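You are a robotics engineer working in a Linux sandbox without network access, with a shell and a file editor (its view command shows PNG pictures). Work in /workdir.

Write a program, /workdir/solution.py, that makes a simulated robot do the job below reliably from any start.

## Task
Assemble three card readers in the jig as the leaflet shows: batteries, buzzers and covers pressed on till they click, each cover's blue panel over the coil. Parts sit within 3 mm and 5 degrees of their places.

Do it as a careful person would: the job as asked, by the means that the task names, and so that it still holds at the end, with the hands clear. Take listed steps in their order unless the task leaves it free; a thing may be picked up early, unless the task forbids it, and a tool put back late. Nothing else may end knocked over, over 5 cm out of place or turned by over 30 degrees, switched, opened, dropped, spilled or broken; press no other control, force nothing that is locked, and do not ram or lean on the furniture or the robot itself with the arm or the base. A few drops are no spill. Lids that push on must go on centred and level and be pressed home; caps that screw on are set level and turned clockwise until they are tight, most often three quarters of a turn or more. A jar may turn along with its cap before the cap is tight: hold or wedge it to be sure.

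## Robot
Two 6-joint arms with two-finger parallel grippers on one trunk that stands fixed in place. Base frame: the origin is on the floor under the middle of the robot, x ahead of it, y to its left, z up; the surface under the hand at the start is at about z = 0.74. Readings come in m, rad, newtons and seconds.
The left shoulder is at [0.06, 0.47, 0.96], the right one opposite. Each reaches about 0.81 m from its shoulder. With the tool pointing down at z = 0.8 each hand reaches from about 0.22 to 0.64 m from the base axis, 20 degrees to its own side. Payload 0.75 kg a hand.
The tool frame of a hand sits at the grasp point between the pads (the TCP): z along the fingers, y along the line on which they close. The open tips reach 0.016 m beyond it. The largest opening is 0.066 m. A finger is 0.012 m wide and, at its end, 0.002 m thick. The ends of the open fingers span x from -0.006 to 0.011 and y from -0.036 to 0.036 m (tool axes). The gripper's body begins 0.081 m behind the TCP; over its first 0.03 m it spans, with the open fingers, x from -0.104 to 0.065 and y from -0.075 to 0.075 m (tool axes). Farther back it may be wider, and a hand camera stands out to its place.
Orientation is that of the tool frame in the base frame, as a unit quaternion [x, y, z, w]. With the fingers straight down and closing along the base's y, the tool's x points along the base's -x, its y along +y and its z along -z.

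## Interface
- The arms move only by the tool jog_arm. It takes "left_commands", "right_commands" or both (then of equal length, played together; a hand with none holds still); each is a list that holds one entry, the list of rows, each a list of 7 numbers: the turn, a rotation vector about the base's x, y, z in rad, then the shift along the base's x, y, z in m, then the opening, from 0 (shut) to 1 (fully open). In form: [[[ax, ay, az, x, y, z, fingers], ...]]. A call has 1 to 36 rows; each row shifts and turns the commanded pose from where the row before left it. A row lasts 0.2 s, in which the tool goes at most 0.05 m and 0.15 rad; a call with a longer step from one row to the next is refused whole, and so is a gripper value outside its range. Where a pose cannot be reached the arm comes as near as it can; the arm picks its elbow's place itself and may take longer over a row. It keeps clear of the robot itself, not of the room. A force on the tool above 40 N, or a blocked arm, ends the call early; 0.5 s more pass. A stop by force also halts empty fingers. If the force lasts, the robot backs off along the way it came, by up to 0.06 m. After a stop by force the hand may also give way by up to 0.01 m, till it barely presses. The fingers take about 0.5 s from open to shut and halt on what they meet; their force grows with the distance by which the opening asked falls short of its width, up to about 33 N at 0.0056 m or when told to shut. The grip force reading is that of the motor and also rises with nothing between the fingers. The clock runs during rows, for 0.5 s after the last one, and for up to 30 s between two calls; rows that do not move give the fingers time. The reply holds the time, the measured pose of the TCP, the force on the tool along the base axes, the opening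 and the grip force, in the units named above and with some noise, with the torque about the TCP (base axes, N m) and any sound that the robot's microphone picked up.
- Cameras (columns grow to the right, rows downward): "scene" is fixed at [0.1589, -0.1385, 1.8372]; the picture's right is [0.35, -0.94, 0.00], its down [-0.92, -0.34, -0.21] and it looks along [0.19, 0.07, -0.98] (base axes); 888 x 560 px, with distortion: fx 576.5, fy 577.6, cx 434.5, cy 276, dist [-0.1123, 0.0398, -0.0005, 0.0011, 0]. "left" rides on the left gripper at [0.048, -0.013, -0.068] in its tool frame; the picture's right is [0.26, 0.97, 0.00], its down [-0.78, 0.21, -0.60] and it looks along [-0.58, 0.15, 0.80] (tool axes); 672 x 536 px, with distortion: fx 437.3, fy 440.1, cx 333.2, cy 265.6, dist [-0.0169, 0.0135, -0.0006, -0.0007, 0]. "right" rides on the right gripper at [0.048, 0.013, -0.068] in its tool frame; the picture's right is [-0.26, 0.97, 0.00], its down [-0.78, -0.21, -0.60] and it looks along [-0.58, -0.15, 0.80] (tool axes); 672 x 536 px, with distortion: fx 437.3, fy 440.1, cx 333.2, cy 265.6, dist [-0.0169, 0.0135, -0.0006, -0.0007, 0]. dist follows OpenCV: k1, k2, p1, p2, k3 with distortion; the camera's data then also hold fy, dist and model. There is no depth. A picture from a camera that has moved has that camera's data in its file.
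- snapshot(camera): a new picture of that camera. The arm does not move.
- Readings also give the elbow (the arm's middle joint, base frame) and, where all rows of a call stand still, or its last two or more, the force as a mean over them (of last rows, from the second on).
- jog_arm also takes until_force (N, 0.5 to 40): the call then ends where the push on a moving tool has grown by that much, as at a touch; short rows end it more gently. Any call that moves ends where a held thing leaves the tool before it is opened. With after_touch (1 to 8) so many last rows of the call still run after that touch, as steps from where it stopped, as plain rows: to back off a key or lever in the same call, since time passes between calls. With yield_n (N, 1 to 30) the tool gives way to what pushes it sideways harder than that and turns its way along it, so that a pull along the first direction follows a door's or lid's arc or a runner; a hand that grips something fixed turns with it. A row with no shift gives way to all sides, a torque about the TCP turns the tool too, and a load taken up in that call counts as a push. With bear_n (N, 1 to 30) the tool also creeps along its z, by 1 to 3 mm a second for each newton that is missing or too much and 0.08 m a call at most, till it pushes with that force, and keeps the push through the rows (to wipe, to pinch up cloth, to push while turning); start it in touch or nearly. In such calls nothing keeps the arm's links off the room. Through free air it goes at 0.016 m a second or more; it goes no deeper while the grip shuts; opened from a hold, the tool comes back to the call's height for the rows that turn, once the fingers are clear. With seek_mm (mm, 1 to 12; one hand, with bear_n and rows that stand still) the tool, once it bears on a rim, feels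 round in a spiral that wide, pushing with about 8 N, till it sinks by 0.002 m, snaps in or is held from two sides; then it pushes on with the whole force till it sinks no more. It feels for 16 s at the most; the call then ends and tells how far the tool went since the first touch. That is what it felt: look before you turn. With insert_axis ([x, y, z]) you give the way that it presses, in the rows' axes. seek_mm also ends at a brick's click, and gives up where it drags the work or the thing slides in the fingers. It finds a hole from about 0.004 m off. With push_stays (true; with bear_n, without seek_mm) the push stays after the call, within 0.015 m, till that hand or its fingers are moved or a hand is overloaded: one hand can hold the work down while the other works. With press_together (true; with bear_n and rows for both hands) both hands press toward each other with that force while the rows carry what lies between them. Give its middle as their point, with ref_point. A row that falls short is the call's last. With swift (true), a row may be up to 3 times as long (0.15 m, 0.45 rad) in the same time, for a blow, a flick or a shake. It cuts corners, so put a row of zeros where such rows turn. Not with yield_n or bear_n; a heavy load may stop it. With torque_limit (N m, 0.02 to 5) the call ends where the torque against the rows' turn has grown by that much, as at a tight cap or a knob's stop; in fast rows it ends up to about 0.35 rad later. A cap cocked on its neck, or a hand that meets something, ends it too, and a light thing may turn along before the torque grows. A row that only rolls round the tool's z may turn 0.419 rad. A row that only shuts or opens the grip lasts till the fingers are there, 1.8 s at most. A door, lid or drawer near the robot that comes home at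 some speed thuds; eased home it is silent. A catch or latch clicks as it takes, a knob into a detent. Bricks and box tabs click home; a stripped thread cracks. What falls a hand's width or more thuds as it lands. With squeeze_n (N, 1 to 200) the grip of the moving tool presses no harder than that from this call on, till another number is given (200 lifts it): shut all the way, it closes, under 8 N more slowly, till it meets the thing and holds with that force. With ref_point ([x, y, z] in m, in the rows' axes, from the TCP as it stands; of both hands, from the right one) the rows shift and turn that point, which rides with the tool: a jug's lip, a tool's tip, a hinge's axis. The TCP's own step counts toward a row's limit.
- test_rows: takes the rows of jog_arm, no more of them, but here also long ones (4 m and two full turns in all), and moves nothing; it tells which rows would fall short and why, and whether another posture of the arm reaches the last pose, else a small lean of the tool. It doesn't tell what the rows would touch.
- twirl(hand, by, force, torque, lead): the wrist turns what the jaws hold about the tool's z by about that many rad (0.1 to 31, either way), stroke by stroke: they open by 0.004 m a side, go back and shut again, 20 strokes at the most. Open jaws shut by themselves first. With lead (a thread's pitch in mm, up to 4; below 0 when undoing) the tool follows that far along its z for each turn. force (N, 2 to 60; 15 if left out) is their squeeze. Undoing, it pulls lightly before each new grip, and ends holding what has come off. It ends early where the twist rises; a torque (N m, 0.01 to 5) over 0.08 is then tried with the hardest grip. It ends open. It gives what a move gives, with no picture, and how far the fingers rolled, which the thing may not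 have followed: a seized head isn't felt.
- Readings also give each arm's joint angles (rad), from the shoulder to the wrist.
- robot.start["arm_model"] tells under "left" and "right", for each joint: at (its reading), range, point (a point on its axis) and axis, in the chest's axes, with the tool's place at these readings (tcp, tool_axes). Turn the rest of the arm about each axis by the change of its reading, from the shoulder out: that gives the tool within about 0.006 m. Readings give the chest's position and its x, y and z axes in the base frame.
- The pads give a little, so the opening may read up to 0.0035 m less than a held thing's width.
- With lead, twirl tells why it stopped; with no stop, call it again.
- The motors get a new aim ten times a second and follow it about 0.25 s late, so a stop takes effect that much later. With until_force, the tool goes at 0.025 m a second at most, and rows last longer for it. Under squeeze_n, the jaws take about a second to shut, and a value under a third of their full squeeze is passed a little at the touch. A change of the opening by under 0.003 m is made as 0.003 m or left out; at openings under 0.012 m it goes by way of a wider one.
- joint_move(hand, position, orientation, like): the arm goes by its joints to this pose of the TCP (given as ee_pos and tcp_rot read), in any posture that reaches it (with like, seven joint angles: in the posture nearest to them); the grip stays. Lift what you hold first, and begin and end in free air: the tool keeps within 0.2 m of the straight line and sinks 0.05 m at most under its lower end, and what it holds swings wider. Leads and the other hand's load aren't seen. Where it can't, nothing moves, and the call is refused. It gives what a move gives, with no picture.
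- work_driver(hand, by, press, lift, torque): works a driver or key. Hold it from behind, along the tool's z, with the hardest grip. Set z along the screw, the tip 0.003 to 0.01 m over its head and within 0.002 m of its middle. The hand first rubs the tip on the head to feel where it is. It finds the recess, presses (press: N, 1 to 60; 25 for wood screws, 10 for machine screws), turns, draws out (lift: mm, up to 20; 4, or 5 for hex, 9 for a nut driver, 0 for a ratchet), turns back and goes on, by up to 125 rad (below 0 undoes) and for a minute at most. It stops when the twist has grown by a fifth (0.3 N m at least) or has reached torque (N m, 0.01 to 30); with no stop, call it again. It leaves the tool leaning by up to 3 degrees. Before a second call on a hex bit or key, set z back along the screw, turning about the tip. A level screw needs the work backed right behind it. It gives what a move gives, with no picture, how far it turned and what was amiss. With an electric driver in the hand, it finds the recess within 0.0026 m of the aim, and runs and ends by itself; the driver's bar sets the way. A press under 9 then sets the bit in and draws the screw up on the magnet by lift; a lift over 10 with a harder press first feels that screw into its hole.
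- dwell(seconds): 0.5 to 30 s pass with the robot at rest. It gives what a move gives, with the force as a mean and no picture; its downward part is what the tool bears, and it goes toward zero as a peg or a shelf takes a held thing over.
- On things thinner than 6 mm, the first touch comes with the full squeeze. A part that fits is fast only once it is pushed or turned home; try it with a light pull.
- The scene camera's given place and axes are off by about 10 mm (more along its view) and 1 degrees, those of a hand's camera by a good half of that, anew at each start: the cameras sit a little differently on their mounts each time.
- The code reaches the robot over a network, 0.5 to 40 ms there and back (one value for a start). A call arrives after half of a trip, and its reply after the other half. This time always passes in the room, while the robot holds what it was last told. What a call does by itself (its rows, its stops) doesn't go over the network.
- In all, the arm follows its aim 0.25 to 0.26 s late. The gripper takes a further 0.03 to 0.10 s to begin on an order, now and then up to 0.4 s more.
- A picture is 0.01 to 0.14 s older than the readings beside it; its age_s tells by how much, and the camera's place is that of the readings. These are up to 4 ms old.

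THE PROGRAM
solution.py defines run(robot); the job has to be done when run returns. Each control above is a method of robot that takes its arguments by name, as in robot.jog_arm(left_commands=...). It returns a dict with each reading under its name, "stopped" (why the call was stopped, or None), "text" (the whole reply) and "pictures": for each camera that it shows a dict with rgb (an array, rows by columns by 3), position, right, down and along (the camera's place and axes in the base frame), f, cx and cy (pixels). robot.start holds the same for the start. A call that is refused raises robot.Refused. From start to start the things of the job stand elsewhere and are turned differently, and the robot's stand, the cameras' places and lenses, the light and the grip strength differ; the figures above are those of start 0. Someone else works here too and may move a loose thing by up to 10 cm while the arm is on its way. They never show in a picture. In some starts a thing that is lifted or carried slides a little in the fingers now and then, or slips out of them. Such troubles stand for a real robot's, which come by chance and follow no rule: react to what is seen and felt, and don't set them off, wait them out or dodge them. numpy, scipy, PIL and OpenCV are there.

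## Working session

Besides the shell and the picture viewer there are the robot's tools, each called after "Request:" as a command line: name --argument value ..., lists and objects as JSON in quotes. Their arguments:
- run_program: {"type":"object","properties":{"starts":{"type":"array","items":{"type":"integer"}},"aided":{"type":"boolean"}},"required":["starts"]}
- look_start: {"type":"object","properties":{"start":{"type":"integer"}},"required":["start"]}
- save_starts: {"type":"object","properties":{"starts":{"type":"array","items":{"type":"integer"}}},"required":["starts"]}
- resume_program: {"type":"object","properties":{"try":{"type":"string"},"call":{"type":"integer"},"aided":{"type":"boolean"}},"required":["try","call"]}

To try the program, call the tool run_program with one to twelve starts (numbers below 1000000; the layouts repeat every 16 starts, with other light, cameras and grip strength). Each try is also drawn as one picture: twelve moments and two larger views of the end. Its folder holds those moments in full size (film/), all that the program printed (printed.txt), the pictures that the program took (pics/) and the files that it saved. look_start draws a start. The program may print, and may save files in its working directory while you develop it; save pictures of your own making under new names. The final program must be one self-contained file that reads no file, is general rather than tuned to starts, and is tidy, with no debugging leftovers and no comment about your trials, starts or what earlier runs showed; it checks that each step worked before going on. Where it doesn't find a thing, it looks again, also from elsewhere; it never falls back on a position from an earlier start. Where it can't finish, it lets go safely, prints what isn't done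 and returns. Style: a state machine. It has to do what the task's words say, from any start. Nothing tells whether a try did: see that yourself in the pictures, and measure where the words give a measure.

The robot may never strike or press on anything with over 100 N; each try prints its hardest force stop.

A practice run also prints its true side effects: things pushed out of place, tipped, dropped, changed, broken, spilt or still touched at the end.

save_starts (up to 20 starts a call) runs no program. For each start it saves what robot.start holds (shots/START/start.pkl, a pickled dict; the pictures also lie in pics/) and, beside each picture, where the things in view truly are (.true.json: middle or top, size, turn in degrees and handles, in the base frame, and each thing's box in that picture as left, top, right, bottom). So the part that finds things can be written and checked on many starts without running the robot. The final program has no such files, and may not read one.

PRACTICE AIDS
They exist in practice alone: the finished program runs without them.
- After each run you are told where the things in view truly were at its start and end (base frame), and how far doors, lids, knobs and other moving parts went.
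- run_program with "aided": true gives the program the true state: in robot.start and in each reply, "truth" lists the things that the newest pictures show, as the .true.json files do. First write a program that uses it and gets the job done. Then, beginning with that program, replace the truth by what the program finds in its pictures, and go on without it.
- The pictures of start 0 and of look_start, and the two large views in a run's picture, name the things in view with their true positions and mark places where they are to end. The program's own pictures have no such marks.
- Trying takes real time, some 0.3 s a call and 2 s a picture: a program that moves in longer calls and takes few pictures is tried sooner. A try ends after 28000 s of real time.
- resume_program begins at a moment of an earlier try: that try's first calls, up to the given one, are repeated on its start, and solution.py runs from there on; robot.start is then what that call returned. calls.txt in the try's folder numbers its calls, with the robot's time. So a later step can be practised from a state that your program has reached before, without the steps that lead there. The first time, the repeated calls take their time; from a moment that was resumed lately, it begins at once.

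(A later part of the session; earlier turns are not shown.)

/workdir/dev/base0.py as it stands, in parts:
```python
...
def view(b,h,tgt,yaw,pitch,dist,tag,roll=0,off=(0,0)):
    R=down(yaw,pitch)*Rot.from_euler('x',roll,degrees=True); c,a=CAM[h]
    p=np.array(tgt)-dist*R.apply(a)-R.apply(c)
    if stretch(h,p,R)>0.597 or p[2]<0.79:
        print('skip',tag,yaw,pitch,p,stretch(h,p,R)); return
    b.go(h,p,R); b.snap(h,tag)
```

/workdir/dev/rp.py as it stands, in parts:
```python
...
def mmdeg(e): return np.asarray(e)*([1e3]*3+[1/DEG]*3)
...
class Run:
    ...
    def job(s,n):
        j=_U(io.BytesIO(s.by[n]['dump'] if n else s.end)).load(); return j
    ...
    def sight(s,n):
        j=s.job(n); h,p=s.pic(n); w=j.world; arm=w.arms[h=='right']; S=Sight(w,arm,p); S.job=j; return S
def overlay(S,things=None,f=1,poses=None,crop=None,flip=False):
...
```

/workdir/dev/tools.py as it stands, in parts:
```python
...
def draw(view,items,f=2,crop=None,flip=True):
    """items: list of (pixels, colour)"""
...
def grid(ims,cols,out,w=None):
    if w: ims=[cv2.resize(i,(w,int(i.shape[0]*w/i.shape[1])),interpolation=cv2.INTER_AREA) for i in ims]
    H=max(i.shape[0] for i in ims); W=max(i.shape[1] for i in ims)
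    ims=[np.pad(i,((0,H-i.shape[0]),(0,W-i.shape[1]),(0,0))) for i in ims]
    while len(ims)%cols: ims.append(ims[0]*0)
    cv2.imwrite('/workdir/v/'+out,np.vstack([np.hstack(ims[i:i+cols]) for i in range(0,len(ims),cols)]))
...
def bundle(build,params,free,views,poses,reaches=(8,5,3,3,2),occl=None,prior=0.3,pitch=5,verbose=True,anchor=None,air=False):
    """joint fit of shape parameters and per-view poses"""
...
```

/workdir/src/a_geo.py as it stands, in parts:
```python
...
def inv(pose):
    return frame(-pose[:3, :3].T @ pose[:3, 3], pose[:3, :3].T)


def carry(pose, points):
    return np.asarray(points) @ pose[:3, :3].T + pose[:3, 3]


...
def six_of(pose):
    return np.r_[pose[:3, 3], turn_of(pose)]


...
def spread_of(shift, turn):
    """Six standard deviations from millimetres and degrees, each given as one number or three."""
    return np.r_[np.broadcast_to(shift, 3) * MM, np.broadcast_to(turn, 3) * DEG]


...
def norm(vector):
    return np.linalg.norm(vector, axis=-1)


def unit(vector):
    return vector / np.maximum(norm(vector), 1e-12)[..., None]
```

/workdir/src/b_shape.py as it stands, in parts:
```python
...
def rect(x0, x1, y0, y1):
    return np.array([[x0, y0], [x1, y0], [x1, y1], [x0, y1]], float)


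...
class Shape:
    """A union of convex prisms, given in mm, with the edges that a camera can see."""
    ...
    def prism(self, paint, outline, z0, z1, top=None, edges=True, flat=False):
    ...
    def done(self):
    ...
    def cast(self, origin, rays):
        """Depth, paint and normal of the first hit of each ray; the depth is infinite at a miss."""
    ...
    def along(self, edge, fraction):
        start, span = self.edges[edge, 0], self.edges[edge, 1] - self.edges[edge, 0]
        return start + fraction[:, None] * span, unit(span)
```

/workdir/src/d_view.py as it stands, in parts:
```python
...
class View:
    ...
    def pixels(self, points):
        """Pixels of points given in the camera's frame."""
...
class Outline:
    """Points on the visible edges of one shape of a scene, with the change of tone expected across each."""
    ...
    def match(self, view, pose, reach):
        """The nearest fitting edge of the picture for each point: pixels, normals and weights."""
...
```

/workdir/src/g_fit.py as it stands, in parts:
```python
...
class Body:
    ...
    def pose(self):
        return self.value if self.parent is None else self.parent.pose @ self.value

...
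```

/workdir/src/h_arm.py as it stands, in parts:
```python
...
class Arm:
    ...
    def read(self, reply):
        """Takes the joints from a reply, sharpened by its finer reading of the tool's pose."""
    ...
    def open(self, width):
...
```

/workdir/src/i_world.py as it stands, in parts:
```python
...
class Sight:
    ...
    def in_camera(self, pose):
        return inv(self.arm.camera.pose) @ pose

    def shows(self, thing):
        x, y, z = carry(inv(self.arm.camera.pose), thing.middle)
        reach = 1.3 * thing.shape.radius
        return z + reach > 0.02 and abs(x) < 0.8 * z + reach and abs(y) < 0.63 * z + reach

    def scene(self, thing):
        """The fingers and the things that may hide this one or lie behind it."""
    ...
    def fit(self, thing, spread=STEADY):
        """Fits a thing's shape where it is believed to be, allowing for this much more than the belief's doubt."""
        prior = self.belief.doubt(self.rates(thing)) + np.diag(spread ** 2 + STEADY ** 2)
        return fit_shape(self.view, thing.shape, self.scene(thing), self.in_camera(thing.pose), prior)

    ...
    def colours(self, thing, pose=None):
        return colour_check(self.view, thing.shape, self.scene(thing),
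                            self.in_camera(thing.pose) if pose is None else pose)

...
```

View /workdir/start0/pics/000_scene.png

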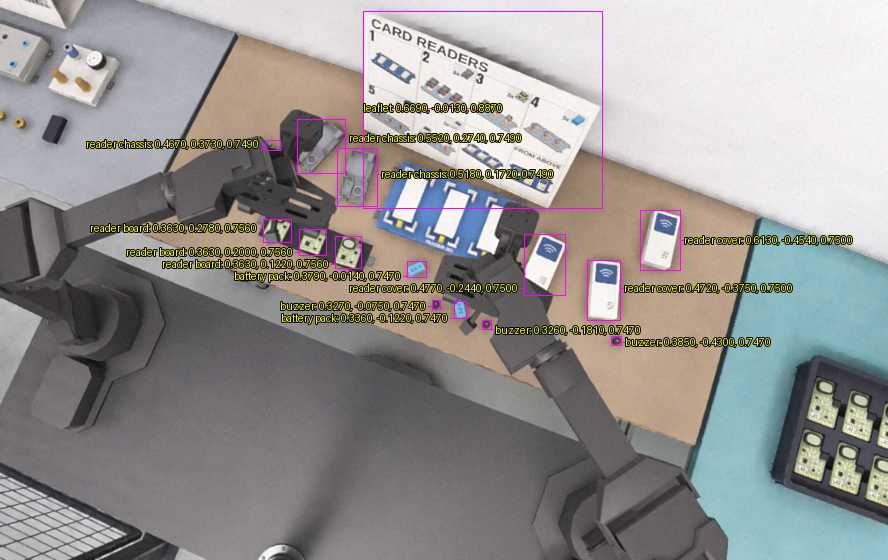

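```bash
cd /workdir; ./pl 007_start1 | sed -n '150,500p' | grep -v -E 'settle|open ' | cut -c1-170
```

```text
[#192 252s cpu47] GRIP 
    held #204 q0.65 n590 s0 [-0.1  0.0  0.3 -0.4  1.1  0.2]
[#204 262s cpu47] SET_DOWN 
    held #206 q0.74 n582 s1 [ 0.0  0.2 -0.1  0.1 -0.3 -0.1]
    unseen #206 buzz(317,47)
    look #206 l: boar q0.74 s1, jig q0.64 s1, chas q0.59 s0, chas q0.72 s1
    unseen #216 buzz(316,47)
    look #216 l: jig q0.68 s0, chas q0.56 s0, chas q0.73 s0, boar q0.86 s20
[#216 276s cpu49] APPROACH right boar(370,-1) pitch -25 -> nest 2 cost 0.7
    look #219 r: boar q0.93 s1, buzz q1.00 s0
[#219 287s cpu49] GRIP 
    held #230 q0.64 n387 s0 [-0.1 -0.5  0.0 -0.1  0.3  0.1]
[#230 296s cpu50] ALIGN 
    held #232 q0.83 n385 s0 [ 0.0  0.0 -0.2  0.2 -0.3 -0.0]
    look #232 r: boar q0.83 s0, chas q0.68 s0, boar q0.87 s2
    held #240 q0.78 n384 s0 [ 0.0 -0.0  0.0 -0.0  0.0  0.0]
    look #240 r: boar q0.78 s0, chas q0.54 s3, boar q0.77 s0
[#245 310s cpu51] INSERT 
  lowered [-1.9  1.0  2.6  0.1  0.3  0.2]
  pressed 4 [-1.6  1.0  2.3 -0.4  0.6  0.3] 0
[#248 313s cpu51] RELEASE 
    look #251 r: jig q0.70 s2, chas q0.59 s5, boar q0.93 s3, boar q0.92 s1
  seated (True, True, True) [-0.6  0.7  2.7 -0.1 -0.3  0.1]
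[#251 316s cpu52] APPROACH left batt(373,123) pitch 0 -> nest 0 cost 0.0
    look #254 l: chas q0.67 s1, batt q0.86 s1
[#254 327s cpu53] GRIP 
    held #267 q0.79 n389 s1 [-0.5 -0.4  0.4 -1.5  0.8 -0.5]
[#267 339s cpu53] ALIGN 
    held #269 q0.55 n389 s0 [ 0.0 -0.0 -0.1 -0.1  0.1 -0.0]
    look #269 l: batt q0.55 s0, boar q0.79 s1
    held #277 q0.74 n390 s0 [-0.0 -0.0 -0.0 -0.1  0.0  0.0]
    look #277 l: batt q0.74 s0, boar q0.66 s1
[#280 351s cpu54] INSERT 
  lowered [ 0.1 -0.9  1.3  0.1 -0.3 -0.0]
  pressed 4 [-0.1 -1.0  0.9  0.2 -0.3 -0.0] 0
  pressed 8 [-0.3 -1.0  0.7  0.4 -0.3 -0.4] 0
    #284 None ['heard: snap']
  pressed 13 [-0.5 -0.6 -0.4  0.6 -0.4 -0.5] 0
  pressed 19 [-0.9 -0.7 -0.4  0.6 -0.2 -0.6] 0
  pressed 26 [-1.2 -0.7 -0.7  0.8  0.0 -0.6] 0
[#287 360s cpu54] RELEASE 
    look #290 l: jig q0.63 s3, chas q0.71 s8, batt q0.70 s1, boar q0.78 s10
  seated (True, True, True) [-0.3 -0.1  0.6  1.0  0.1 -0.1]
[#290 363s cpu55] APPROACH left batt(266,81) pitch 0 -> nest 1 cost 0.0
    look #293 l: batt q0.94 s5
[#293 374s cpu56] GRIP 
    held #305 q0.66 n380 s0 [ 0.1 -0.1 -0.3  0.2  0.3 -0.4]
[#305 385s cpu56] ALIGN 
    unseen #308 batt(476,76)
    look #308 l: chas q0.73 s3, chas q0.60 s4, boar q0.74 s0, batt q0.96 s1
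    held #315 q0.63 n379 s0 [ 0.2 -0.2 -0.8 -2.8  0.5 -0.8]
    look #315 l: batt q0.63 s0, chas q0.63 s2, boar q0.63 s1, batt q0.96 s0
[#319 404s cpu58] INSERT 
  lowered [ 0.6 -0.1  0.6  0.2 -0.3 -0.1]
  pressed 4 [ 0.7  0.2  0.1  0.3 -0.3 -0.1] 0
  pressed 8 [ 0.4 -0.1 -0.1  0.3 -0.3 -0.1] 0
    #323 None ['heard: snap']
  pressed 13 [ 0.6 -0.1 -1.2  0.4 -0.3 -0.2] 0
  pressed 19 [ 0.4 -0.1 -1.4  0.6 -0.1 -0.3] 0
  pressed 26 [-0.0  0.1 -1.8  0.7 -0.0 -0.5] 0
[#326 413s cpu58] RELEASE 
    look #329 l: jig q0.78 s4, chas q0.67 s0, batt q0.77 s1, chas q0.66 s1, boar q0.71 s1, batt q0.97 s0
  seated (True, True, True) [ 0.2  0.2  0.7  0.5 -0.1  0.7]
[#329 416s cpu59] APPROACH right batt(586,-262) pitch -15 -> nest 2 cost 0.3
    look #332 r: batt q0.70 s3, buzz q0.85 s2
[#332 425s cpu59] GRIP 
    held #345 q0.62 n273 s6 [  0.6  -2.8   3.3 -11.6   2.1   1.7]
[#345 436s cpu59] ALIGN 
no best tool
    unseen #347 batt(477,-12)
    look #347 r: chas q0.62 s4, boar q0.89 s3
    held #350 q0.52 n279 s3 [-0.0 -0.5  0.6 -1.2  0.3 -0.2]
    look #350 r: batt q0.52 s3, chas q0.61 s2, boar q0.79 s3
[#355 446s cpu60] INSERT 
  lowered [-1.8  0.5  7.0 -0.0  0.6 -0.0]
  pressed 4 [-1.7  0.3  7.0  0.6  0.1  0.3] 0
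  pressed 8 [-1.3  0.0  6.6  1.8 -0.9  1.3] 0
  pressed 13 [-0.6 -0.1  6.3  2.6 -2.0  0.7] 0
  pressed 19 [ 0.5  0.0  6.2  4.3 -3.7  1.6] 0
  pressed 26 [ 1.0  0.1  5.8  6.1 -5.4  2.2] 0
[#362 454s cpu60] RELEASE 
    look #365 r: jig q0.75 s3, chas q0.58 s1, batt q0.75 s1, boar q0.77 s2
  seated (True, True, True) [ 0.1 -0.2  0.4  0.9 -0.9 -0.1]
[#365 457s cpu61] APPROACH left buzz(317,46) pitch 0 -> nest 0 cost 0.3
    look #368 l: buzz q0.95 s1
[#368 467s cpu62] GRIP 
    held #382 q0.86 n111 s0 [ 0.1  0.1 -0.3 -0.2  0.8  0.1]
[#382 479s cpu62] ALIGN 
    held #384 q0.71 n109 s0 [-0.0  0.0  0.0  0.1  0.0 -0.0]
    look #384 l: buzz q0.71 s0, chas q0.72 s1, boar q0.81 s3, boar q0.71 s1, batt q0.77 s1, batt q0.91 s0
    held #392 q0.66 n127 s11 [-1.9  0.3 -4.9 -0.5 13.9  0.1]
    look #392 l: buzz q0.66 s11, chas q0.61 s1, boar q0.70 s2, batt q0.76 s1
[#396 492s cpu63] INSERT 
  lowered [-0.6 -0.3 -1.4  0.0  0.1 -0.2]
  pressed 4 [-0.9 -0.9 -3.4 -0.2  0.1  0.1] 0
  pressed 8 [-0.8 -1.1 -3.8 -0.5 -0.3  0.5] 0
  pressed 13 [-0.9 -1.1 -4.3 -1.0 -0.9  1.3] 0
  pressed 19 [-0.7 -1.0 -4.8 -1.6 -1.7  2.2] 0
  pressed 26 [-0.2 -1.6 -5.1 -2.3 -2.7  3.2] 0
[#403 501s cpu63] RELEASE 
    look #406 l: jig q0.75 s6, chas q0.74 s2, buzz q0.82 s1, boar q0.71 s2, boar q0.66 s0, batt q0.78 s1
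  seated (True, True, True) [-0.4 -0.2  0.4 -0.2 -0.3 -0.0]
[#406 504s cpu64] APPROACH right buzz(579,-342) pitch -10 -> nest 2 cost 0.4
    look #409 r: buzz q0.84 s0
[#409 513s cpu65] GRIP 
    held #422 q0.68 n63 s0 [-0.0  0.2 -0.4 -0.6  0.4 -0.0]
[#422 524s cpu65] ALIGN 
    held #424 q0.58 n64 s0 [-0.0 -0.1 -0.5 -0.3  0.0 -0.0]
    look #424 r: buzz q0.58 s0, chas q0.75 s0, batt q0.68 s11
    held #432 q0.59 n79 s4 [ 0.2 -2.8  2.7 -7.8 -2.0 -0.4]
    look #432 r: buzz q0.59 s4, batt q0.59 s4
[#437 539s cpu66] INSERT 
  lowered [-0.7  2.8  3.9  0.5  0.3 -0.4]
  pressed 4 [-0.3  2.9  3.2  0.5  0.3 -0.5] 0
  pressed 8 [ 0.1  2.7  2.9  0.5  0.3 -0.5] 0
  pressed 13 [ 0.3  2.1  2.6  0.3  0.3 -0.5] 0
    #442 None ['heard: snap']
  pressed 19 [ 0.7  1.9  1.4  0.3  0.2 -0.5] 0
  pressed 26 [ 1.2  1.0  0.3 -0.1  0.2 -0.6] 0
[#444 547s cpu66] RELEASE 
    look #447 r: jig q0.82 s5, chas q0.54 s1, buzz q0.88 s2, batt q0.54 s3
  seated (True, True, True) [ 0.3 -0.2 -1.1  1.6 -0.2 -0.0]
[#447 550s cpu66] APPROACH right buzz(427,-292) pitch -25 -> nest 1 cost 1.0
    look #449 r: cove q1.00 s2, buzz q0.82 s0
[#449 556s cpu67] GRIP 
    held #460 q0.76 n46 s0 [-0.1  0.1 -0.6  0.6 -0.0  0.1]
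[#460 565s cpu67] ALIGN 
    held #462 q0.70 n43 s0 [ 0.0 -0.3 -0.2 -1.0  0.3 -0.5]
    unseen #462 batt(476,-15)
    look #462 r: buzz q0.70 s0, chas q0.58 s1, chas q0.72 s1, boar q0.71 s1, boar q0.74 s1, batt q0.70 s0, buzz q0.77 s0
    held #470 q0.67 n43 s0 [ 0.1 -0.0 -0.1 -0.1 -0.2 -0.2]
    unseen #470 batt(476,-15)
    unseen #470 buzz(474,-40)
    look #470 r: buzz q0.67 s0, boar q0.68 s0, boar q0.83 s0, batt q0.67 s0
[#472 582s cpu68] INSERT 
  lowered [ 1.1 -0.5  0.0  0.1 -0.0  0.0]
  pressed 4 [ 1.1 -0.5 -0.3 -0.1  0.1 -0.2] 0
  pressed 8 [ 0.9 -0.6 -0.4 -0.5  0.6 -0.4] 0
  pressed 13 [ 1.1 -0.8 -0.3 -1.2  1.0 -0.7] 0
  pressed 19 [ 2.0 -2.6 -1.3 -2.3  1.4 -1.3] 0
  pressed 26 [ 4.0 -6.3 -4.2 -3.8  1.2 -2.0] 0
[#479 593s cpu68] RELEASE 
    unseen #482 buzz(474,-40)
    look #482 r: jig q0.79 s4, chas q0.55 s1, buzz q0.81 s0, boar q0.68 s1, boar q0.65 s1, batt q0.65 s0, batt q0.57 s3, buzz q0.70 s0
  seated (True, True, True) [-0.1  0.1  0.3 -0.1 -0.2  0.0]
[#482 596s cpu71] APPROACH right cove(326,-106) pitch -20 -> nest 2 cost 0.5
    look #484 r: cove q1.00 s1
[#484 606s cpu71] GRIP 
    held #496 q0.93 n364 s0 [ 0.0 -0.7  0.2  0.1 -0.0 -0.2]
[#496 617s cpu72] ALIGN 
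    held #498 q0.91 n365 s0 [ 0.0 -0.0  0.0  0.1  0.0 -0.0]
    look #498 r: cove q0.91 s0, chas q0.65 s1, boar q0.86 s1
    held #503 q0.91 n365 s0 [-0.0 -0.0  0.0  0.0  0.0 -0.0]
    look #503 r: cove q0.91 s0, chas q0.63 s0, boar q0.81 s1
[#506 631s cpu73] INSERT 
  lowered [-0.4  0.9  1.0  0.4  0.2  0.2]
  pressed 4 [-0.2  0.6  0.8 -0.2  0.6 -0.2] 0
  pressed 8 [-0.0  0.6  0.5 -0.7  1.0 -0.4] 0
    #510 None ['heard: snap']
  pressed 13 [ 0.4  0.2 -0.5 -1.5  1.7 -0.5] 0
  pressed 19 [ 0.8 -0.3 -0.7 -2.5  2.5 -0.9] 0
  pressed 26 [ 0.9 -1.1 -1.7 -3.8  3.6 -1.5] 0
[#513 641s cpu73] RELEASE 
    unseen #516 chas(506,-27)
    look #516 r: jig q0.81 s1, cove q1.00 s0, chas q0.71 s1, boar q0.85 s1
  seated (True, False, True) [ 0.1  0.1 -0.1  0.3  0.7 -0.2]
[#516 643s cpu76] APPROACH right cove(508,-174) pitch 0 -> spot [340.0 -10.0] cost 6.0
    look #518 r: cove q1.00 s1
[#518 653s cpu76] GRIP 
    held #529 q0.99 n496 s0 [-0.1 -0.3  0.3 -0.2 -0.0  0.2]
[#529 662s cpu77] SET_DOWN 
    held #531 q0.99 n496 s0 [-0.0  0.0  0.0  0.0  0.0  0.0]
    look #531 r: cove q0.99 s0
    look #541 r: cove q1.00 s3
[#541 680s cpu79] APPROACH left cove(339,-10) pitch 0 -> nest 0 cost 0.0
    look #544 l: cove q1.00 s3
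[#544 694s cpu80] GRIP 
    held #555 q0.90 n575 s0 [-0.0  0.0  0.3  0.1  0.3 -0.0]
[#555 704s cpu80] ALIGN 
    held #557 q0.81 n548 s8 [ 0.1  0.1 -1.8  0.2 -0.2  0.1]
    look #557 l: cove q0.81 s8
    held #565 q0.85 n549 s0 [ 0.0  0.0 -0.3  0.0 -0.1  0.0]
    look #565 l: cove q0.85 s0
[#570 721s cpu81] INSERT 
  lowered [-0.3  0.8  0.2  0.2  0.1  0.1]
  pressed 4 [-0.1  1.0  0.1  0.3  0.0  0.1] 0
  pressed 8 [-0.2  0.9 -0.2  0.6 -0.2  0.1] 0
  pressed 13 [-0.9  0.6 -0.3  0.5  0.0  0.1] 0
    #575 None ['heard: snap']
  pressed 19 [-0.8  0.4 -1.3  0.4  0.1  0.1] 0
  pressed 26 [-0.8  0.5 -1.6  0.5  0.1  0.0] 0
[#577 731s cpu81] RELEASE 
    unseen #580 chas(506,153)
    look #580 l: jig q0.73 s1, cove q1.00 s3
  seated (True, False, True) [-0.8  0.6 -0.5  0.3  0.1  0.2]
[#580 734s cpu82] APPROACH right cove(387,-389) pitch 0 -> spot [340.0 -10.0] cost 6.2
    look #583 r: cove q1.00 s1
[#583 741s cpu83] GRIP 
    held #595 q0.90 n437 s0 [ 0.0 -0.1  0.2  0.0  0.0  0.2]
[#595 751s cpu83] SET_DOWN 
    held #597 q0.95 n439 s0 [ 0.0  0.1  0.2  0.1 -0.0  0.1]
    look #597 r: cove q0.95 s0
    look #605 r: cove q1.00 s1
[#605 767s cpu84] APPROACH left cove(339,-9) pitch -10 -> nest 1 cost 0.2
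    look #608 l: cove q1.00 s2
[#608 781s cpu85] GRIP 
    held #620 q0.81 n505 s0 [-0.0 -0.5  0.2 -0.3  0.0 -0.3]
[#620 792s cpu85] ALIGN 
    held #622 q0.90 n504 s0 [ 0.0 -0.0 -0.0  0.0 -0.1  0.0]
    look #622 l: cove q0.90 s0, cove q0.92 s2
    held #630 q0.90 n506 s0 [ 0.0  0.0  0.0  0.0 -0.0  0.0]
    look #630 l: cove q0.90 s0
[#634 804s cpu86] INSERT 
  lowered [-0.9 -0.9  1.0 -0.1  0.0  0.2]
  pressed 4 [-0.7 -0.7  0.8 -0.2 -0.3  0.2] 0
  pressed 8 [-0.8 -1.2  0.6 -0.4 -0.3  0.4] 0
  pressed 13 [-1.0 -1.5  0.4 -0.9 -0.7  0.1] 0
    #639 None ['heard: snap']
  pressed 19 [-0.9 -1.3 -0.5 -1.2 -1.1 -0.0] 0
  pressed 26 [-0.7 -1.8 -0.9 -1.9 -1.7  0.4] 0
[#641 815s cpu86] RELEASE 
    unseen #644 chas(506,62)
    look #644 l: jig q0.88 s1, cove q0.99 s4, cove q0.97 s1
  seated (True, False, True) [-1.1 -0.8  0.1  0.4  0.1  0.0]
[#644 817s cpu87] FINISH 
END t=824 calls=645 cpu=87
```

View /workdir/runs/007_start1/film.png

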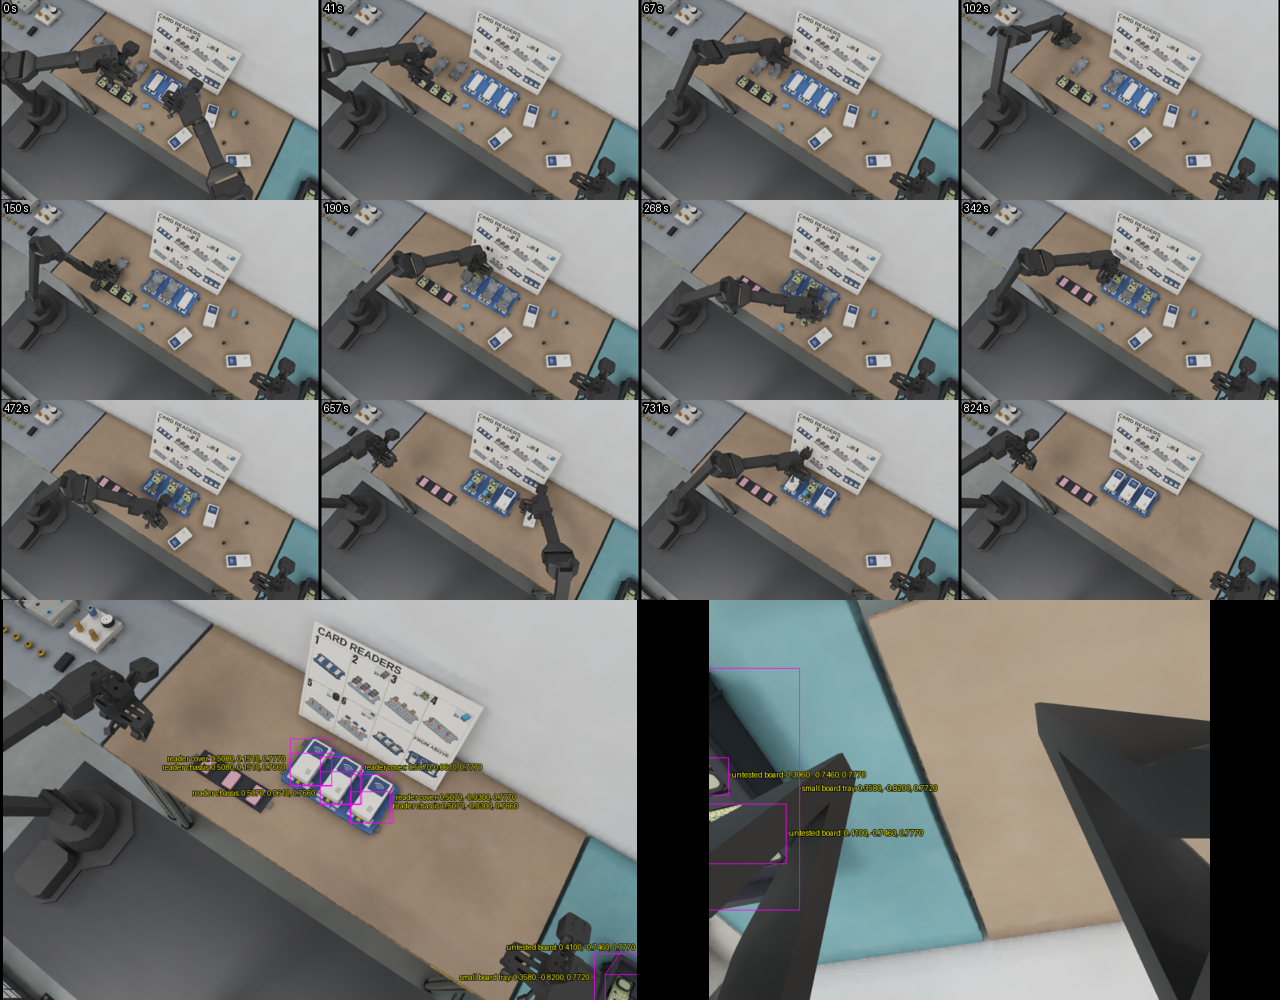

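```bash
cd /workdir; cat dev/tools.py | head -60; cat > dev/q1.py <<'EOF'
exec(open('/workdir/dev/rp.py').read())
R=Run('007_start1')
print([ (e['n'],e['reply'].get('heard')) for e in R.log if e['reply'].get('heard')])
ims=[]
for n in (345,350,384,392,424,432):
    S=R.sight(n); t=S.arm.held
    f=S.fit(t); w=S.fit(t,spread_of(3,5))
    print(n,t.kind,'narrow q%.2f n%d s%.1f'%(f.quality,f.count,f.surprise),'wide q%.2f n%d s%.1f'%(w.quality,w.count,w.surprise),mmdeg(six_of(inv(f.pose)@w.pose)).round(1))
    c=S.view.pixels(carry(f.pose,t.shape.middle)).astype(int); crop=(max(c[0]-130,0),max(c[1]-110,0),c[0]+130,c[1]+110)
    ims+=[overlay(S,[t],1.3,[f.pose],crop),overlay(S,[t],1.3,[w.pose],crop)]
grid(ims,4,'a')
EOF
python3 dev/q1.py
```

```text
import sys,os,pickle,json,glob,time
for _f in sorted(glob.glob('/workdir/src/*.py')):
    exec(compile(open(_f).read(),_f,'exec'))
np.set_printoptions(precision=3,suppress=True,linewidth=200)
def loadlog(run): return pickle.load(open(glob.glob(f'/workdir/runs/{run}*/log.pkl')[0],'rb'))
def loadstart(i): return pickle.load(open(f'/workdir/shots/{i}/start.pkl','rb'))
def toolpose(l,h): return frame(l[h+'_ee_pos'],Rotation.from_quat(l[h+'_tcp_rot']).as_matrix())
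def draw(view,items,f=2,crop=None,flip=True):
    """items: list of (pixels, colour)"""
    im=cv2.resize(view.rgb[:,:,::-1],None,fx=f,fy=f,interpolation=cv2.INTER_CUBIC)
    for px,col in items:
        for p in (px+0.5)*f-0.5:
            if np.all(np.abs(p)<5000): cv2.circle(im,(int(round(p[0]*16)),int(round(p[1]*16))),14,col,-1,cv2.LINE_AA,4)
    if crop is not None:
        x0,y0,x1,y1=(np.array(crop)*f).astype(int); im=im[max(y0,0):y1,max(x0,0):x1]
    return np.ascontiguousarray(im[::-1,::-1]) if flip else im
def grid(ims,cols,out,w=None):
    if w: ims=[cv2.resize(i,(w,int(i.shape[0]*w/i.shape[1])),interpolation=cv2.INTER_AREA) for i in ims]
    H=max(i.shape[0] for i in ims); W=max(i.shape[1] for i in ims)
    ims=[np.pad(i,((0,H-i.shape[0]),(0,W-i.shape[1]),(0,0))) for i in ims]
    while len(ims)%cols: ims.append(ims[0]*0)
    cv2.imwrite('/workdir/v/'+out,np.vstack([np.hstack(ims[i:i+cols]) for i in range(0,len(ims),cols)]))
def ortho(view,pose,z,x0,x1,y0,y1,s=10,ticks=5):
    """rectified picture of plane z (mm) of the shape frame; pose = shape in camera"""
    X,Y=np.meshgrid(np.arange(x0*s,x1*s)/s,np.arange(y1*s,y0*s,-1)/s)
    px=view.pixels(carry(pose,np.stack([X,Y,np.full_like(X,z)],-1)*MM))
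    im=cv2.remap(view.rgb[:,:,::-1],px.astype(np.float32),None,cv2.INTER_CUBIC)
    for x in range(int(np.ceil(x0/ticks))*ticks,x1,ticks):
        for y in range(int(np.ceil(y0/ticks))*ticks,y1,ticks):
            cv2.circle(im,((x-x0)*s,(y1-y)*s),1,(0,0,255),-1)
        if x%(2*ticks)==0: cv2.putText(im,str(x),((x-x0)*s-8,12),0,0.45,(0,0,255))
    for y in range(int(np.ceil(y0/ticks))*ticks,y1,ticks):
        if y%(2*ticks)==0: cv2.putText(im,str(y),(0,(y1-y)*s+4),0,0.45,(0,0,255))
    return im
def bundle(build,params,free,views,poses,reaches=(8,5,3,3,2),occl=None,prior=0.3,pitch=5,verbose=True,anchor=None,air=False):
    """joint fit of shape parameters and per-view poses"""
    params=dict(params); poses=list(poses)
    for reach in reaches:
        shape=build(params); obs=[]
        for k,v in enumerate(views):
            o=Outline(v,[(shape,poses[k])]+(occl[k] if occl else []),0,pitch); f_,n_,w_=o.match(v,poses[k],reach); obs.append((o,f_,n_,w_*o.open_air if air else w_))
        for it in range(3):
            shape=build(params); alt=[build({**params,n:params[n]+0.01}) for n in free]
            n=len(free)+6*len(views); H=np.zeros((n,n)); g=np.zeros(n); ms=[]
            for k,v in enumerate(views):
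                o,found,nor,w=obs[k]
                P=shape.along(o.edge,o.fraction)[0]
                miss,J=edge_terms(v,poses[k],P,found,nor)
                Jp=np.array([((a.along(o.edge,o.fraction)[0]-P)*J[:,:3]).sum(1)/0.01 for a in alt]).reshape(len(free),len(P)).T
                w=w/(1+(miss/(0.25*reach))**2)**1.5; A=np.c_[Jp,J]; ix=np.r_[:len(free),len(free)+6*k+np.arange(6)]
                H[np.ix_(ix,ix)]+=A.T@(A*w[:,None]); g[ix]+=A.T@(w*miss); ms.append((len(miss),np.mean((np.abs(miss)<1)&(obs[k][3]>0.1))))
            H[np.diag_indices(n)]+=np.r_[np.full(len(free),1/prior**2),np.tile([1e4]*3+[300]*3,len(views))]
            if anchor is not None:
                for k in range(len(views)):
                    ix=len(free)+6*k+np.arange(6); wv=1/np.array(anchor[1])**2; H[ix,ix]+=wv; g[ix]+=wv*six_of(inv(anchor[0][k])@poses[k])
            d=-np.linalg.solve(H,g)
            for i,nm in enumerate(free): params[nm]+=d[i]
            for k in range(len(views)): poses[k]=poses[k]@step(d[len(free)+6*k:][:6])
    if verbose:
        sd=np.sqrt(np.diag(np.linalg.inv(H)))
[(284, 'snap'), (323, 'snap'), (442, 'snap'), (510, 'snap'), (575, 'snap'), (639, 'snap')]
345 battery narrow q0.59 n267 s14.4 wide q0.61 n273 s5.8 [ 0.7 -1.   1.4 -2.6 -1.1 -1.2]
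350 battery narrow q0.51 n279 s2.7 wide q0.54 n284 s0.5 [-0.1 -0.5  0.6 -1.1  0.4  0.1]
384 buzzer narrow q0.67 n111 s0.0 wide q0.69 n111 s0.0 [-0.   0.   0.  -0.  -0.  -0.1]
392 buzzer narrow q0.55 n106 s0.0 wide q0.58 n106 s0.0 [ 0.1 -0.  -0.1 -0.1 -0.  -0.1]
424 buzzer narrow q0.57 n63 s0.5 wide q0.60 n63 s0.2 [ 0.   0.1 -0.5 -0.4  0.2  0. ]
432 buzzer narrow q0.34 n62 s0.1 wide q0.57 n80 s4.1 [ 0.2 -2.8  2.9 -7.4 -2.  -0.7]Traceback (most recent call last):
  File "/workdir/dev/q1.py", line 11, in <module>
    grid(ims,4,'a')
    ~~~~^^^^^^^^^^^
  File "<string>", line 22, in grid
cv2.error: OpenCV(4.12.0) /io/opencv/modules/imgcodecs/src/loadsave.cpp:1051: error: (-2:Unspecified error) could not find a writer for the specified extension in function 'imwrite_'
```

```bash
cd /workdir; sed -i "s/grid(ims,4,'a')/grid(ims,4,'a.png')/" dev/q1.py; python3 dev/q1.py >/dev/null
```

```text
(no output)
```

View /workdir/v/a.png

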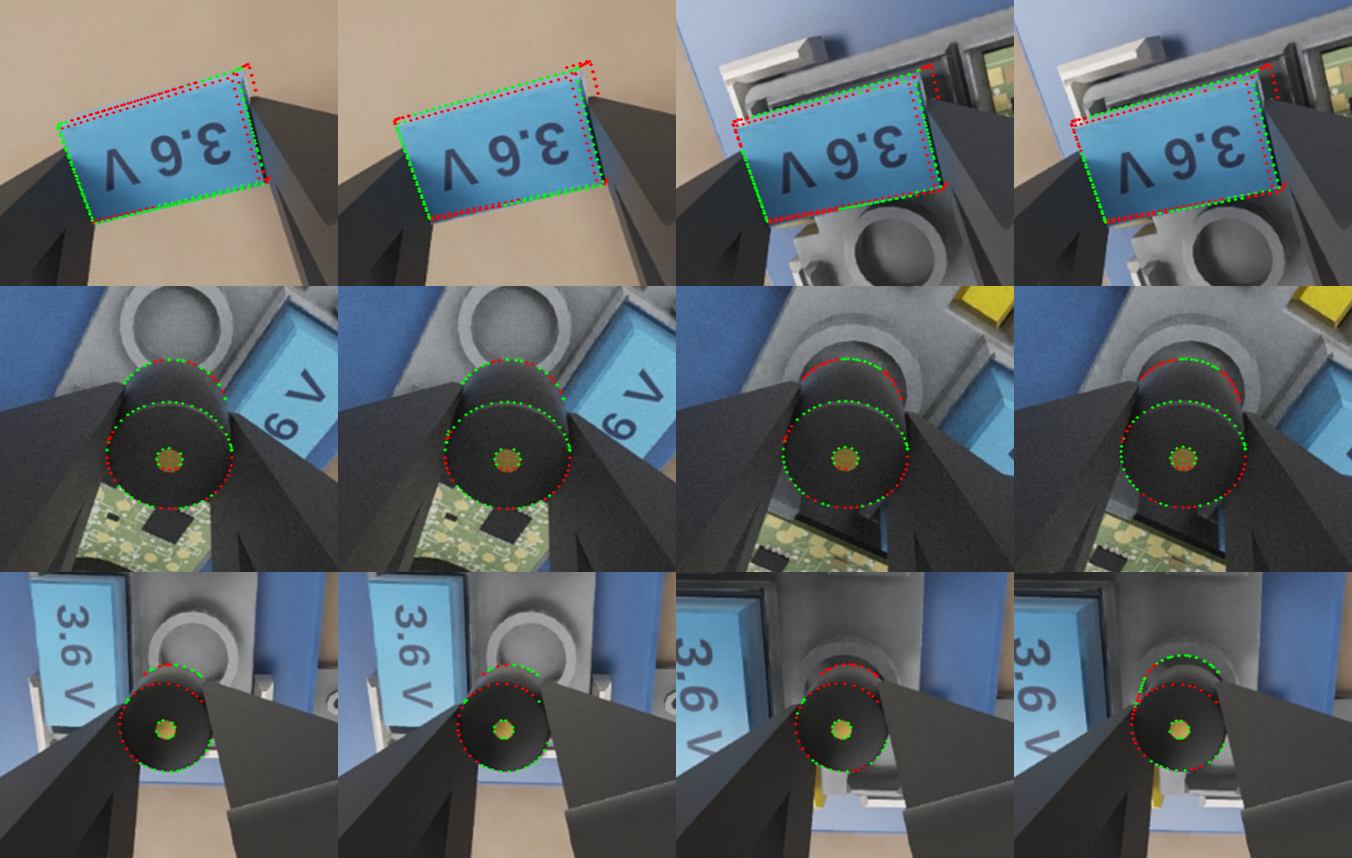

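```bash
cd /workdir; cat > dev/q2.py <<'EOF'
exec(open('/workdir/dev/rp.py').read())
ims=[]
for run in ('007_start1','007_start8'):
  R=Run(run)
  for n in R.snaps:
    j=R.job(n)
    if j.move is None or j.move.part.kind!='battery' or R.by[n]['state']!='grip': continue
    S=R.sight(n); t=S.job.move.part
    f=S.fit(t)
    if not f: continue
    print(run,n,R.by[n]['state'],'q%.2f'%f.quality)
    c=S.view.pixels(carry(f.pose,t.shape.middle)).astype(int); crop=(max(c[0]-125,0),max(c[1]-110,0),c[0]+125,c[1]+110)
    ims+=[draw(S.view,[],1.5,crop,False)]
grid(ims[:12],4,'a.png')
EOF
python3 dev/q2.py
```

```text
007_start1 259 grip q0.89
007_start1 267 grip q0.79
007_start1 297 grip q0.96
007_start1 305 grip q0.66
007_start1 336 grip q0.78
007_start1 345 grip q0.59
```

View /workdir/v/a.png

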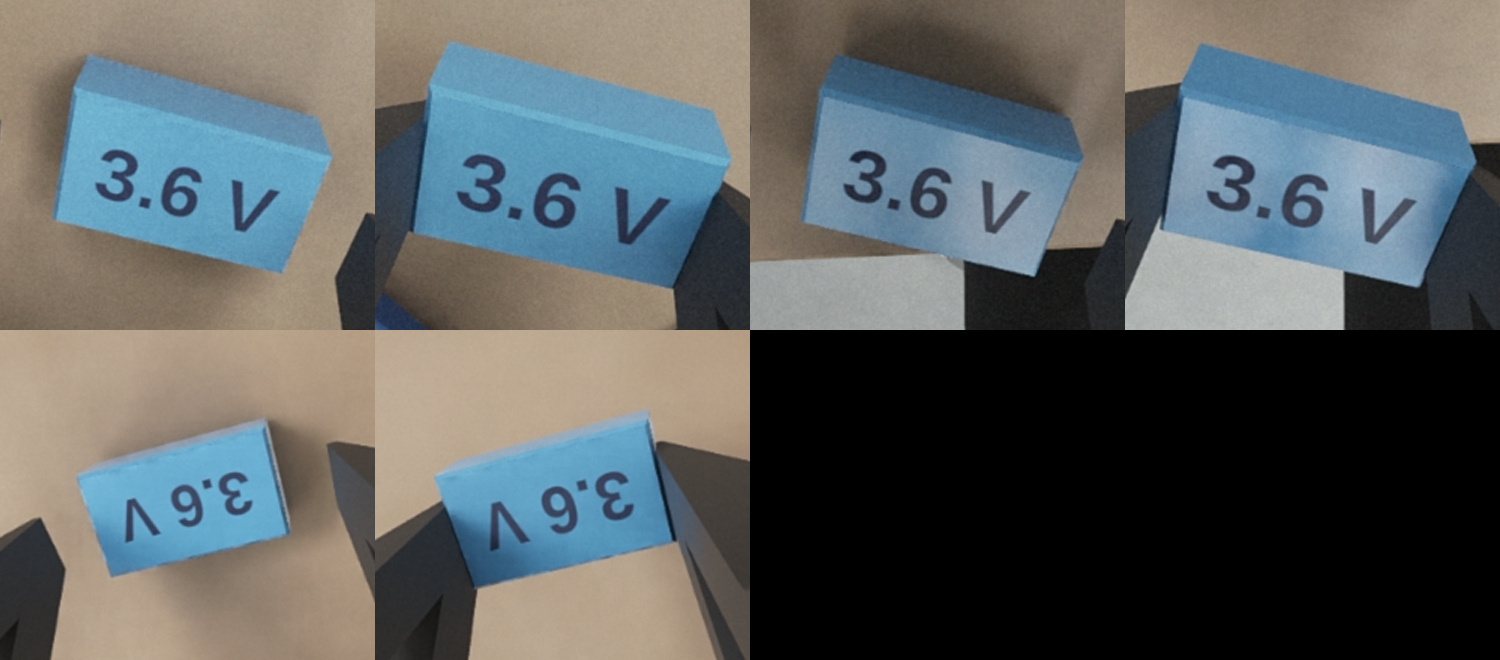

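```bash
cd /workdir; sed -n 60,109p dev/tools.py | head -20; cat > dev/q3.py <<'EOF'
exec(open('/workdir/dev/rp.py').read())
R=Run('007_start1'); V=[];P=[];O=[];N=[]
for n in (254,259,267,293,297,305,332,336,345,290,329,368,384,424):
    S=R.sight(n)
    for t in S.world.things:
        if t.kind=='battery' and S.shows(t) and norm(t.middle-S.view.pose[:3,3])<0.15 and S.colours(t)[0]>0.6:
            V.append(S.view);P.append(S.in_camera(t.pose));O.append(S.scene(t));N.append(n)
print(N)
def mk(p):
    body=rect(-p['a'],p['a'],-p['b'],p['b']); f=lambda c:rect(c-p['a'],p['a']-c,c-p['b'],p['b']-c)
    s=Shape().prism('sky',f(p['c0']),0,p['h0'],body).prism('sky',body,p['h0'],p['h']-p['h1']).prism('sky',body,p['h']-p['h1'],p['h'],f(p['c1'])).done()
    def outline(eye,spacing,self=s):
        facing = np.einsum('esk,ek->es', self.sides, eye - self.edges.mean(1)) > 0
        edge,fr=Shape.outline(self,eye,spacing)
        pts,tan=self.along(edge,fr); n=unit(np.cross(tan,pts-eye))*3e-4
        a=np.isfinite(self.cast(eye,pts+n-eye)[0]); b=np.isfinite(self.cast(eye,pts-n-eye)[0])
        k=a!=b
        return edge[k],fr[k]
    s.outline=outline
    return s
p0=dict(a=9,b=16,h=15,c0=1.2,h0=2,c1=.7,h1=1)
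out=bundle(mk,p0,['a','h','c0','h0','c1','h1'],V,P,reaches=(6,4,3,3),occl=O,prior=0.5,anchor=(P,spread_of(1.5,1.0)))
p,poses=out[:2]
for n,a,b in zip(N,P,poses): print(n,mmdeg(six_of(inv(a)@b)).round(1))
EOF
python3 dev/q3.py
```

```text
        sd=np.sqrt(np.diag(np.linalg.inv(H)))
        print(' '.join('%d:%.2f'%m for m in ms)); print(', '.join('%s=%.2f(%.2f)'%(nm,params[nm],sd[i]) for i,nm in enumerate(free)))
    return params,poses
def pnp(v,obj,px,flipped=True):
    px=np.array(px,float)
    if flipped: px=v.size-1-px
    ok,r,t=cv2.solvePnP(np.array(obj,float)*MM,v.rays(px)[:,:2].copy(),np.eye(3),None,flags=cv2.SOLVEPNP_SQPNP)
    return frame(t[:,0],spin(r[:,0]))
def coarse(v,scene,k=0,R=70):
    """image-plane translation search"""
    sh,pose=scene[k]; o=Outline(v,scene,k,8); px,n,resp=o.responses(v,pose,int(R*1.42)); c=resp.shape[1]//2
    resp=cv2.GaussianBlur(np.minimum(resp/np.clip(0.22*norm(o.change),4,25)[:,None],1).astype(np.float32),(15,1),2.5)
    d=np.stack(np.meshgrid(np.arange(-R,R+1,2),np.arange(-R,R+1,2)),-1).reshape(-1,2)
    sc=resp[np.arange(len(px)),np.round(d@n.T).astype(int)+c].sum(1); b=d[sc.argmax()]
    a=unit(pose[:3,3]); b2=unit(v.rays([v.pixels(pose[:3,3])+b])[0]); return frame(rotation=spin(np.cross(a,b2)))@pose
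def refine(v,scene,k=0,reaches=(12,8,5,3),sig=(.02,.1)):
    sh,pose=scene[k]; p0=pose; scene=list(scene)
    for reach in reaches:
        scene[k]=(sh,pose); o=Outline(v,scene,k); f,n,w=o.match(v,pose,reach)
        for it in range(4):
[254, 259, 267, 293, 297, 305, 332, 336, 345, 290, 329, 384, 424]
253:1.00 284:1.00 337:0.78 260:1.00 289:0.99 330:0.68 163:0.78 195:0.94 227:0.88 232:0.80 177:0.94 46:0.85 145:0.58
a=9.03(0.02), h=13.71(0.28), c0=1.20(0.50), h0=0.86(0.28), c1=0.02(0.02), h1=0.04(0.06)
254 [-0.2  0.3 -0.4  0.1 -0.7 -0.3]
259 [ 0.1 -0.1 -0.1  0.  -0.5 -0. ]
267 [ 0.1 -0.1 -0.  -0.3  0.7  0.1]
293 [-0.6  1.3  1.2  0.8 -0.7  0.1]
297 [ 0.4  0.4 -0.1  0.5 -0.6  0.1]
305 [ 0.6  0.  -0.4  0.6  0.1 -0.2]
332 [ 0.1  1.3 -0.1 -0.3  1.  -0.3]
336 [-0.3  0.4 -1.1 -0.6  0.2  0.3]
345 [-0.6  0.2 -1.4 -0.3 -0.4  0.4]
290 [ 1.   1.1  0.6 -0.4  1.7  0.3]
329 [-0.3 -0.   0.7 -0.3  0.2  0.8]
384 [ 0.3 -0.1  0.2  0.1  0.  -0.1]
424 [ 0.3 -0.1  0.4  0.4  0.2 -1.4]
```

```bash
cd /workdir; cat >> dev/q3.py <<'EOF'
def mk2(p):
    body=rect(-p['a'],p['a'],-p['b'],p['b']); f=lambda c:rect(c-p['a'],p['a']-c,c-p['b'],p['b']-c)
    return Shape().prism('sky',f(p['c0']),0,p['h0'],body).prism('sky',body,p['h0'],p['h']).done()
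for c0,h0 in ((1.2,1.2),(0.6,1),(1,2)):
  p,poses=bundle(mk2,dict(a=9,b=16,h=14,c0=c0,h0=h0),['a','b','c0','h0'],V,poses,reaches=(4,3,3),occl=O,prior=0.5,anchor=(P,spread_of(1.5,1.0)))
for n,a,b in zip(N,P,poses): print(n,mmdeg(six_of(inv(a)@b)).round(1))
ims=[]
for v,po,oc in list(zip(V,poses,O))[:12]:
    sh=mk2(p); o=Outline(v,[(sh,po)]+oc,0); px=v.pixels(carry(po,o.points)); fo,no,w=o.match(v,po,3); ok=(np.abs(((fo-px)*no).sum(1))<1.2)&(w>0.1)
    c=v.pixels(carry(po,sh.middle)).astype(int); ims.append(draw(v,[(px[ok],(0,255,0)),(px[~ok],(0,0,255))],1.4,(max(c[0]-125,0),max(c[1]-100,0),c[0]+125,c[1]+100),False))
grid(ims,4,'a.png')
EOF
python3 dev/q3.py | tail -20
```

```text
424 [ 0.3 -0.1  0.4  0.4  0.2 -1.4]
163:1.00 205:1.00 244:0.87 167:0.99 208:0.99 239:0.68 125:0.58 145:0.81 174:0.75 168:0.65 127:0.81 121:0.68 108:0.47
a=8.96(0.04), b=15.87(0.07), c0=1.20(0.50), h0=1.46(0.12)
163:1.00 205:1.00 244:0.86 167:0.99 208:0.99 239:0.66 126:0.59 145:0.81 174:0.75 168:0.65 127:0.81 122:0.67 107:0.48
a=8.96(0.04), b=15.87(0.07), c0=0.60(0.50), h0=1.44(0.12)
163:1.00 205:1.00 244:0.86 167:0.99 208:0.99 239:0.65 126:0.59 145:0.81 174:0.75 168:0.66 127:0.81 122:0.67 107:0.50
a=8.96(0.04), b=15.87(0.07), c0=1.00(0.50), h0=1.44(0.12)
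254 [-0.5  0.3 -0.1  0.1 -0.1 -0.3]
259 [-0.3 -0.2  0.2 -0.1 -0.2 -0. ]
267 [-0.3 -0.1  0.4 -0.1 -0.1  0.2]
293 [-0.9  1.2  1.6  0.5 -0.3  0.1]
297 [ 0.   0.3  0.2  0.3 -0.3  0.1]
305 [ 0.2 -0.   0.1  0.4 -0.4 -0.3]
332 [ 0.1  1.6 -0.8  0.  -0.1 -0.5]
336 [-0.2  0.5 -1.1 -0.9 -0.2  0.4]
345 [-0.4  0.2 -1.6 -0.8 -0.9  0.4]
290 [ 1.   1.1  1.  -0.4  0.3  0.2]
329 [-0.6 -0.1  1.1 -0.2  0.4  0.7]
384 [-0.2  0.3  0.7  0.   0.4 -0.3]
424 [ 0.6  0.2 -0.6  1.2  1.  -0.7]
```

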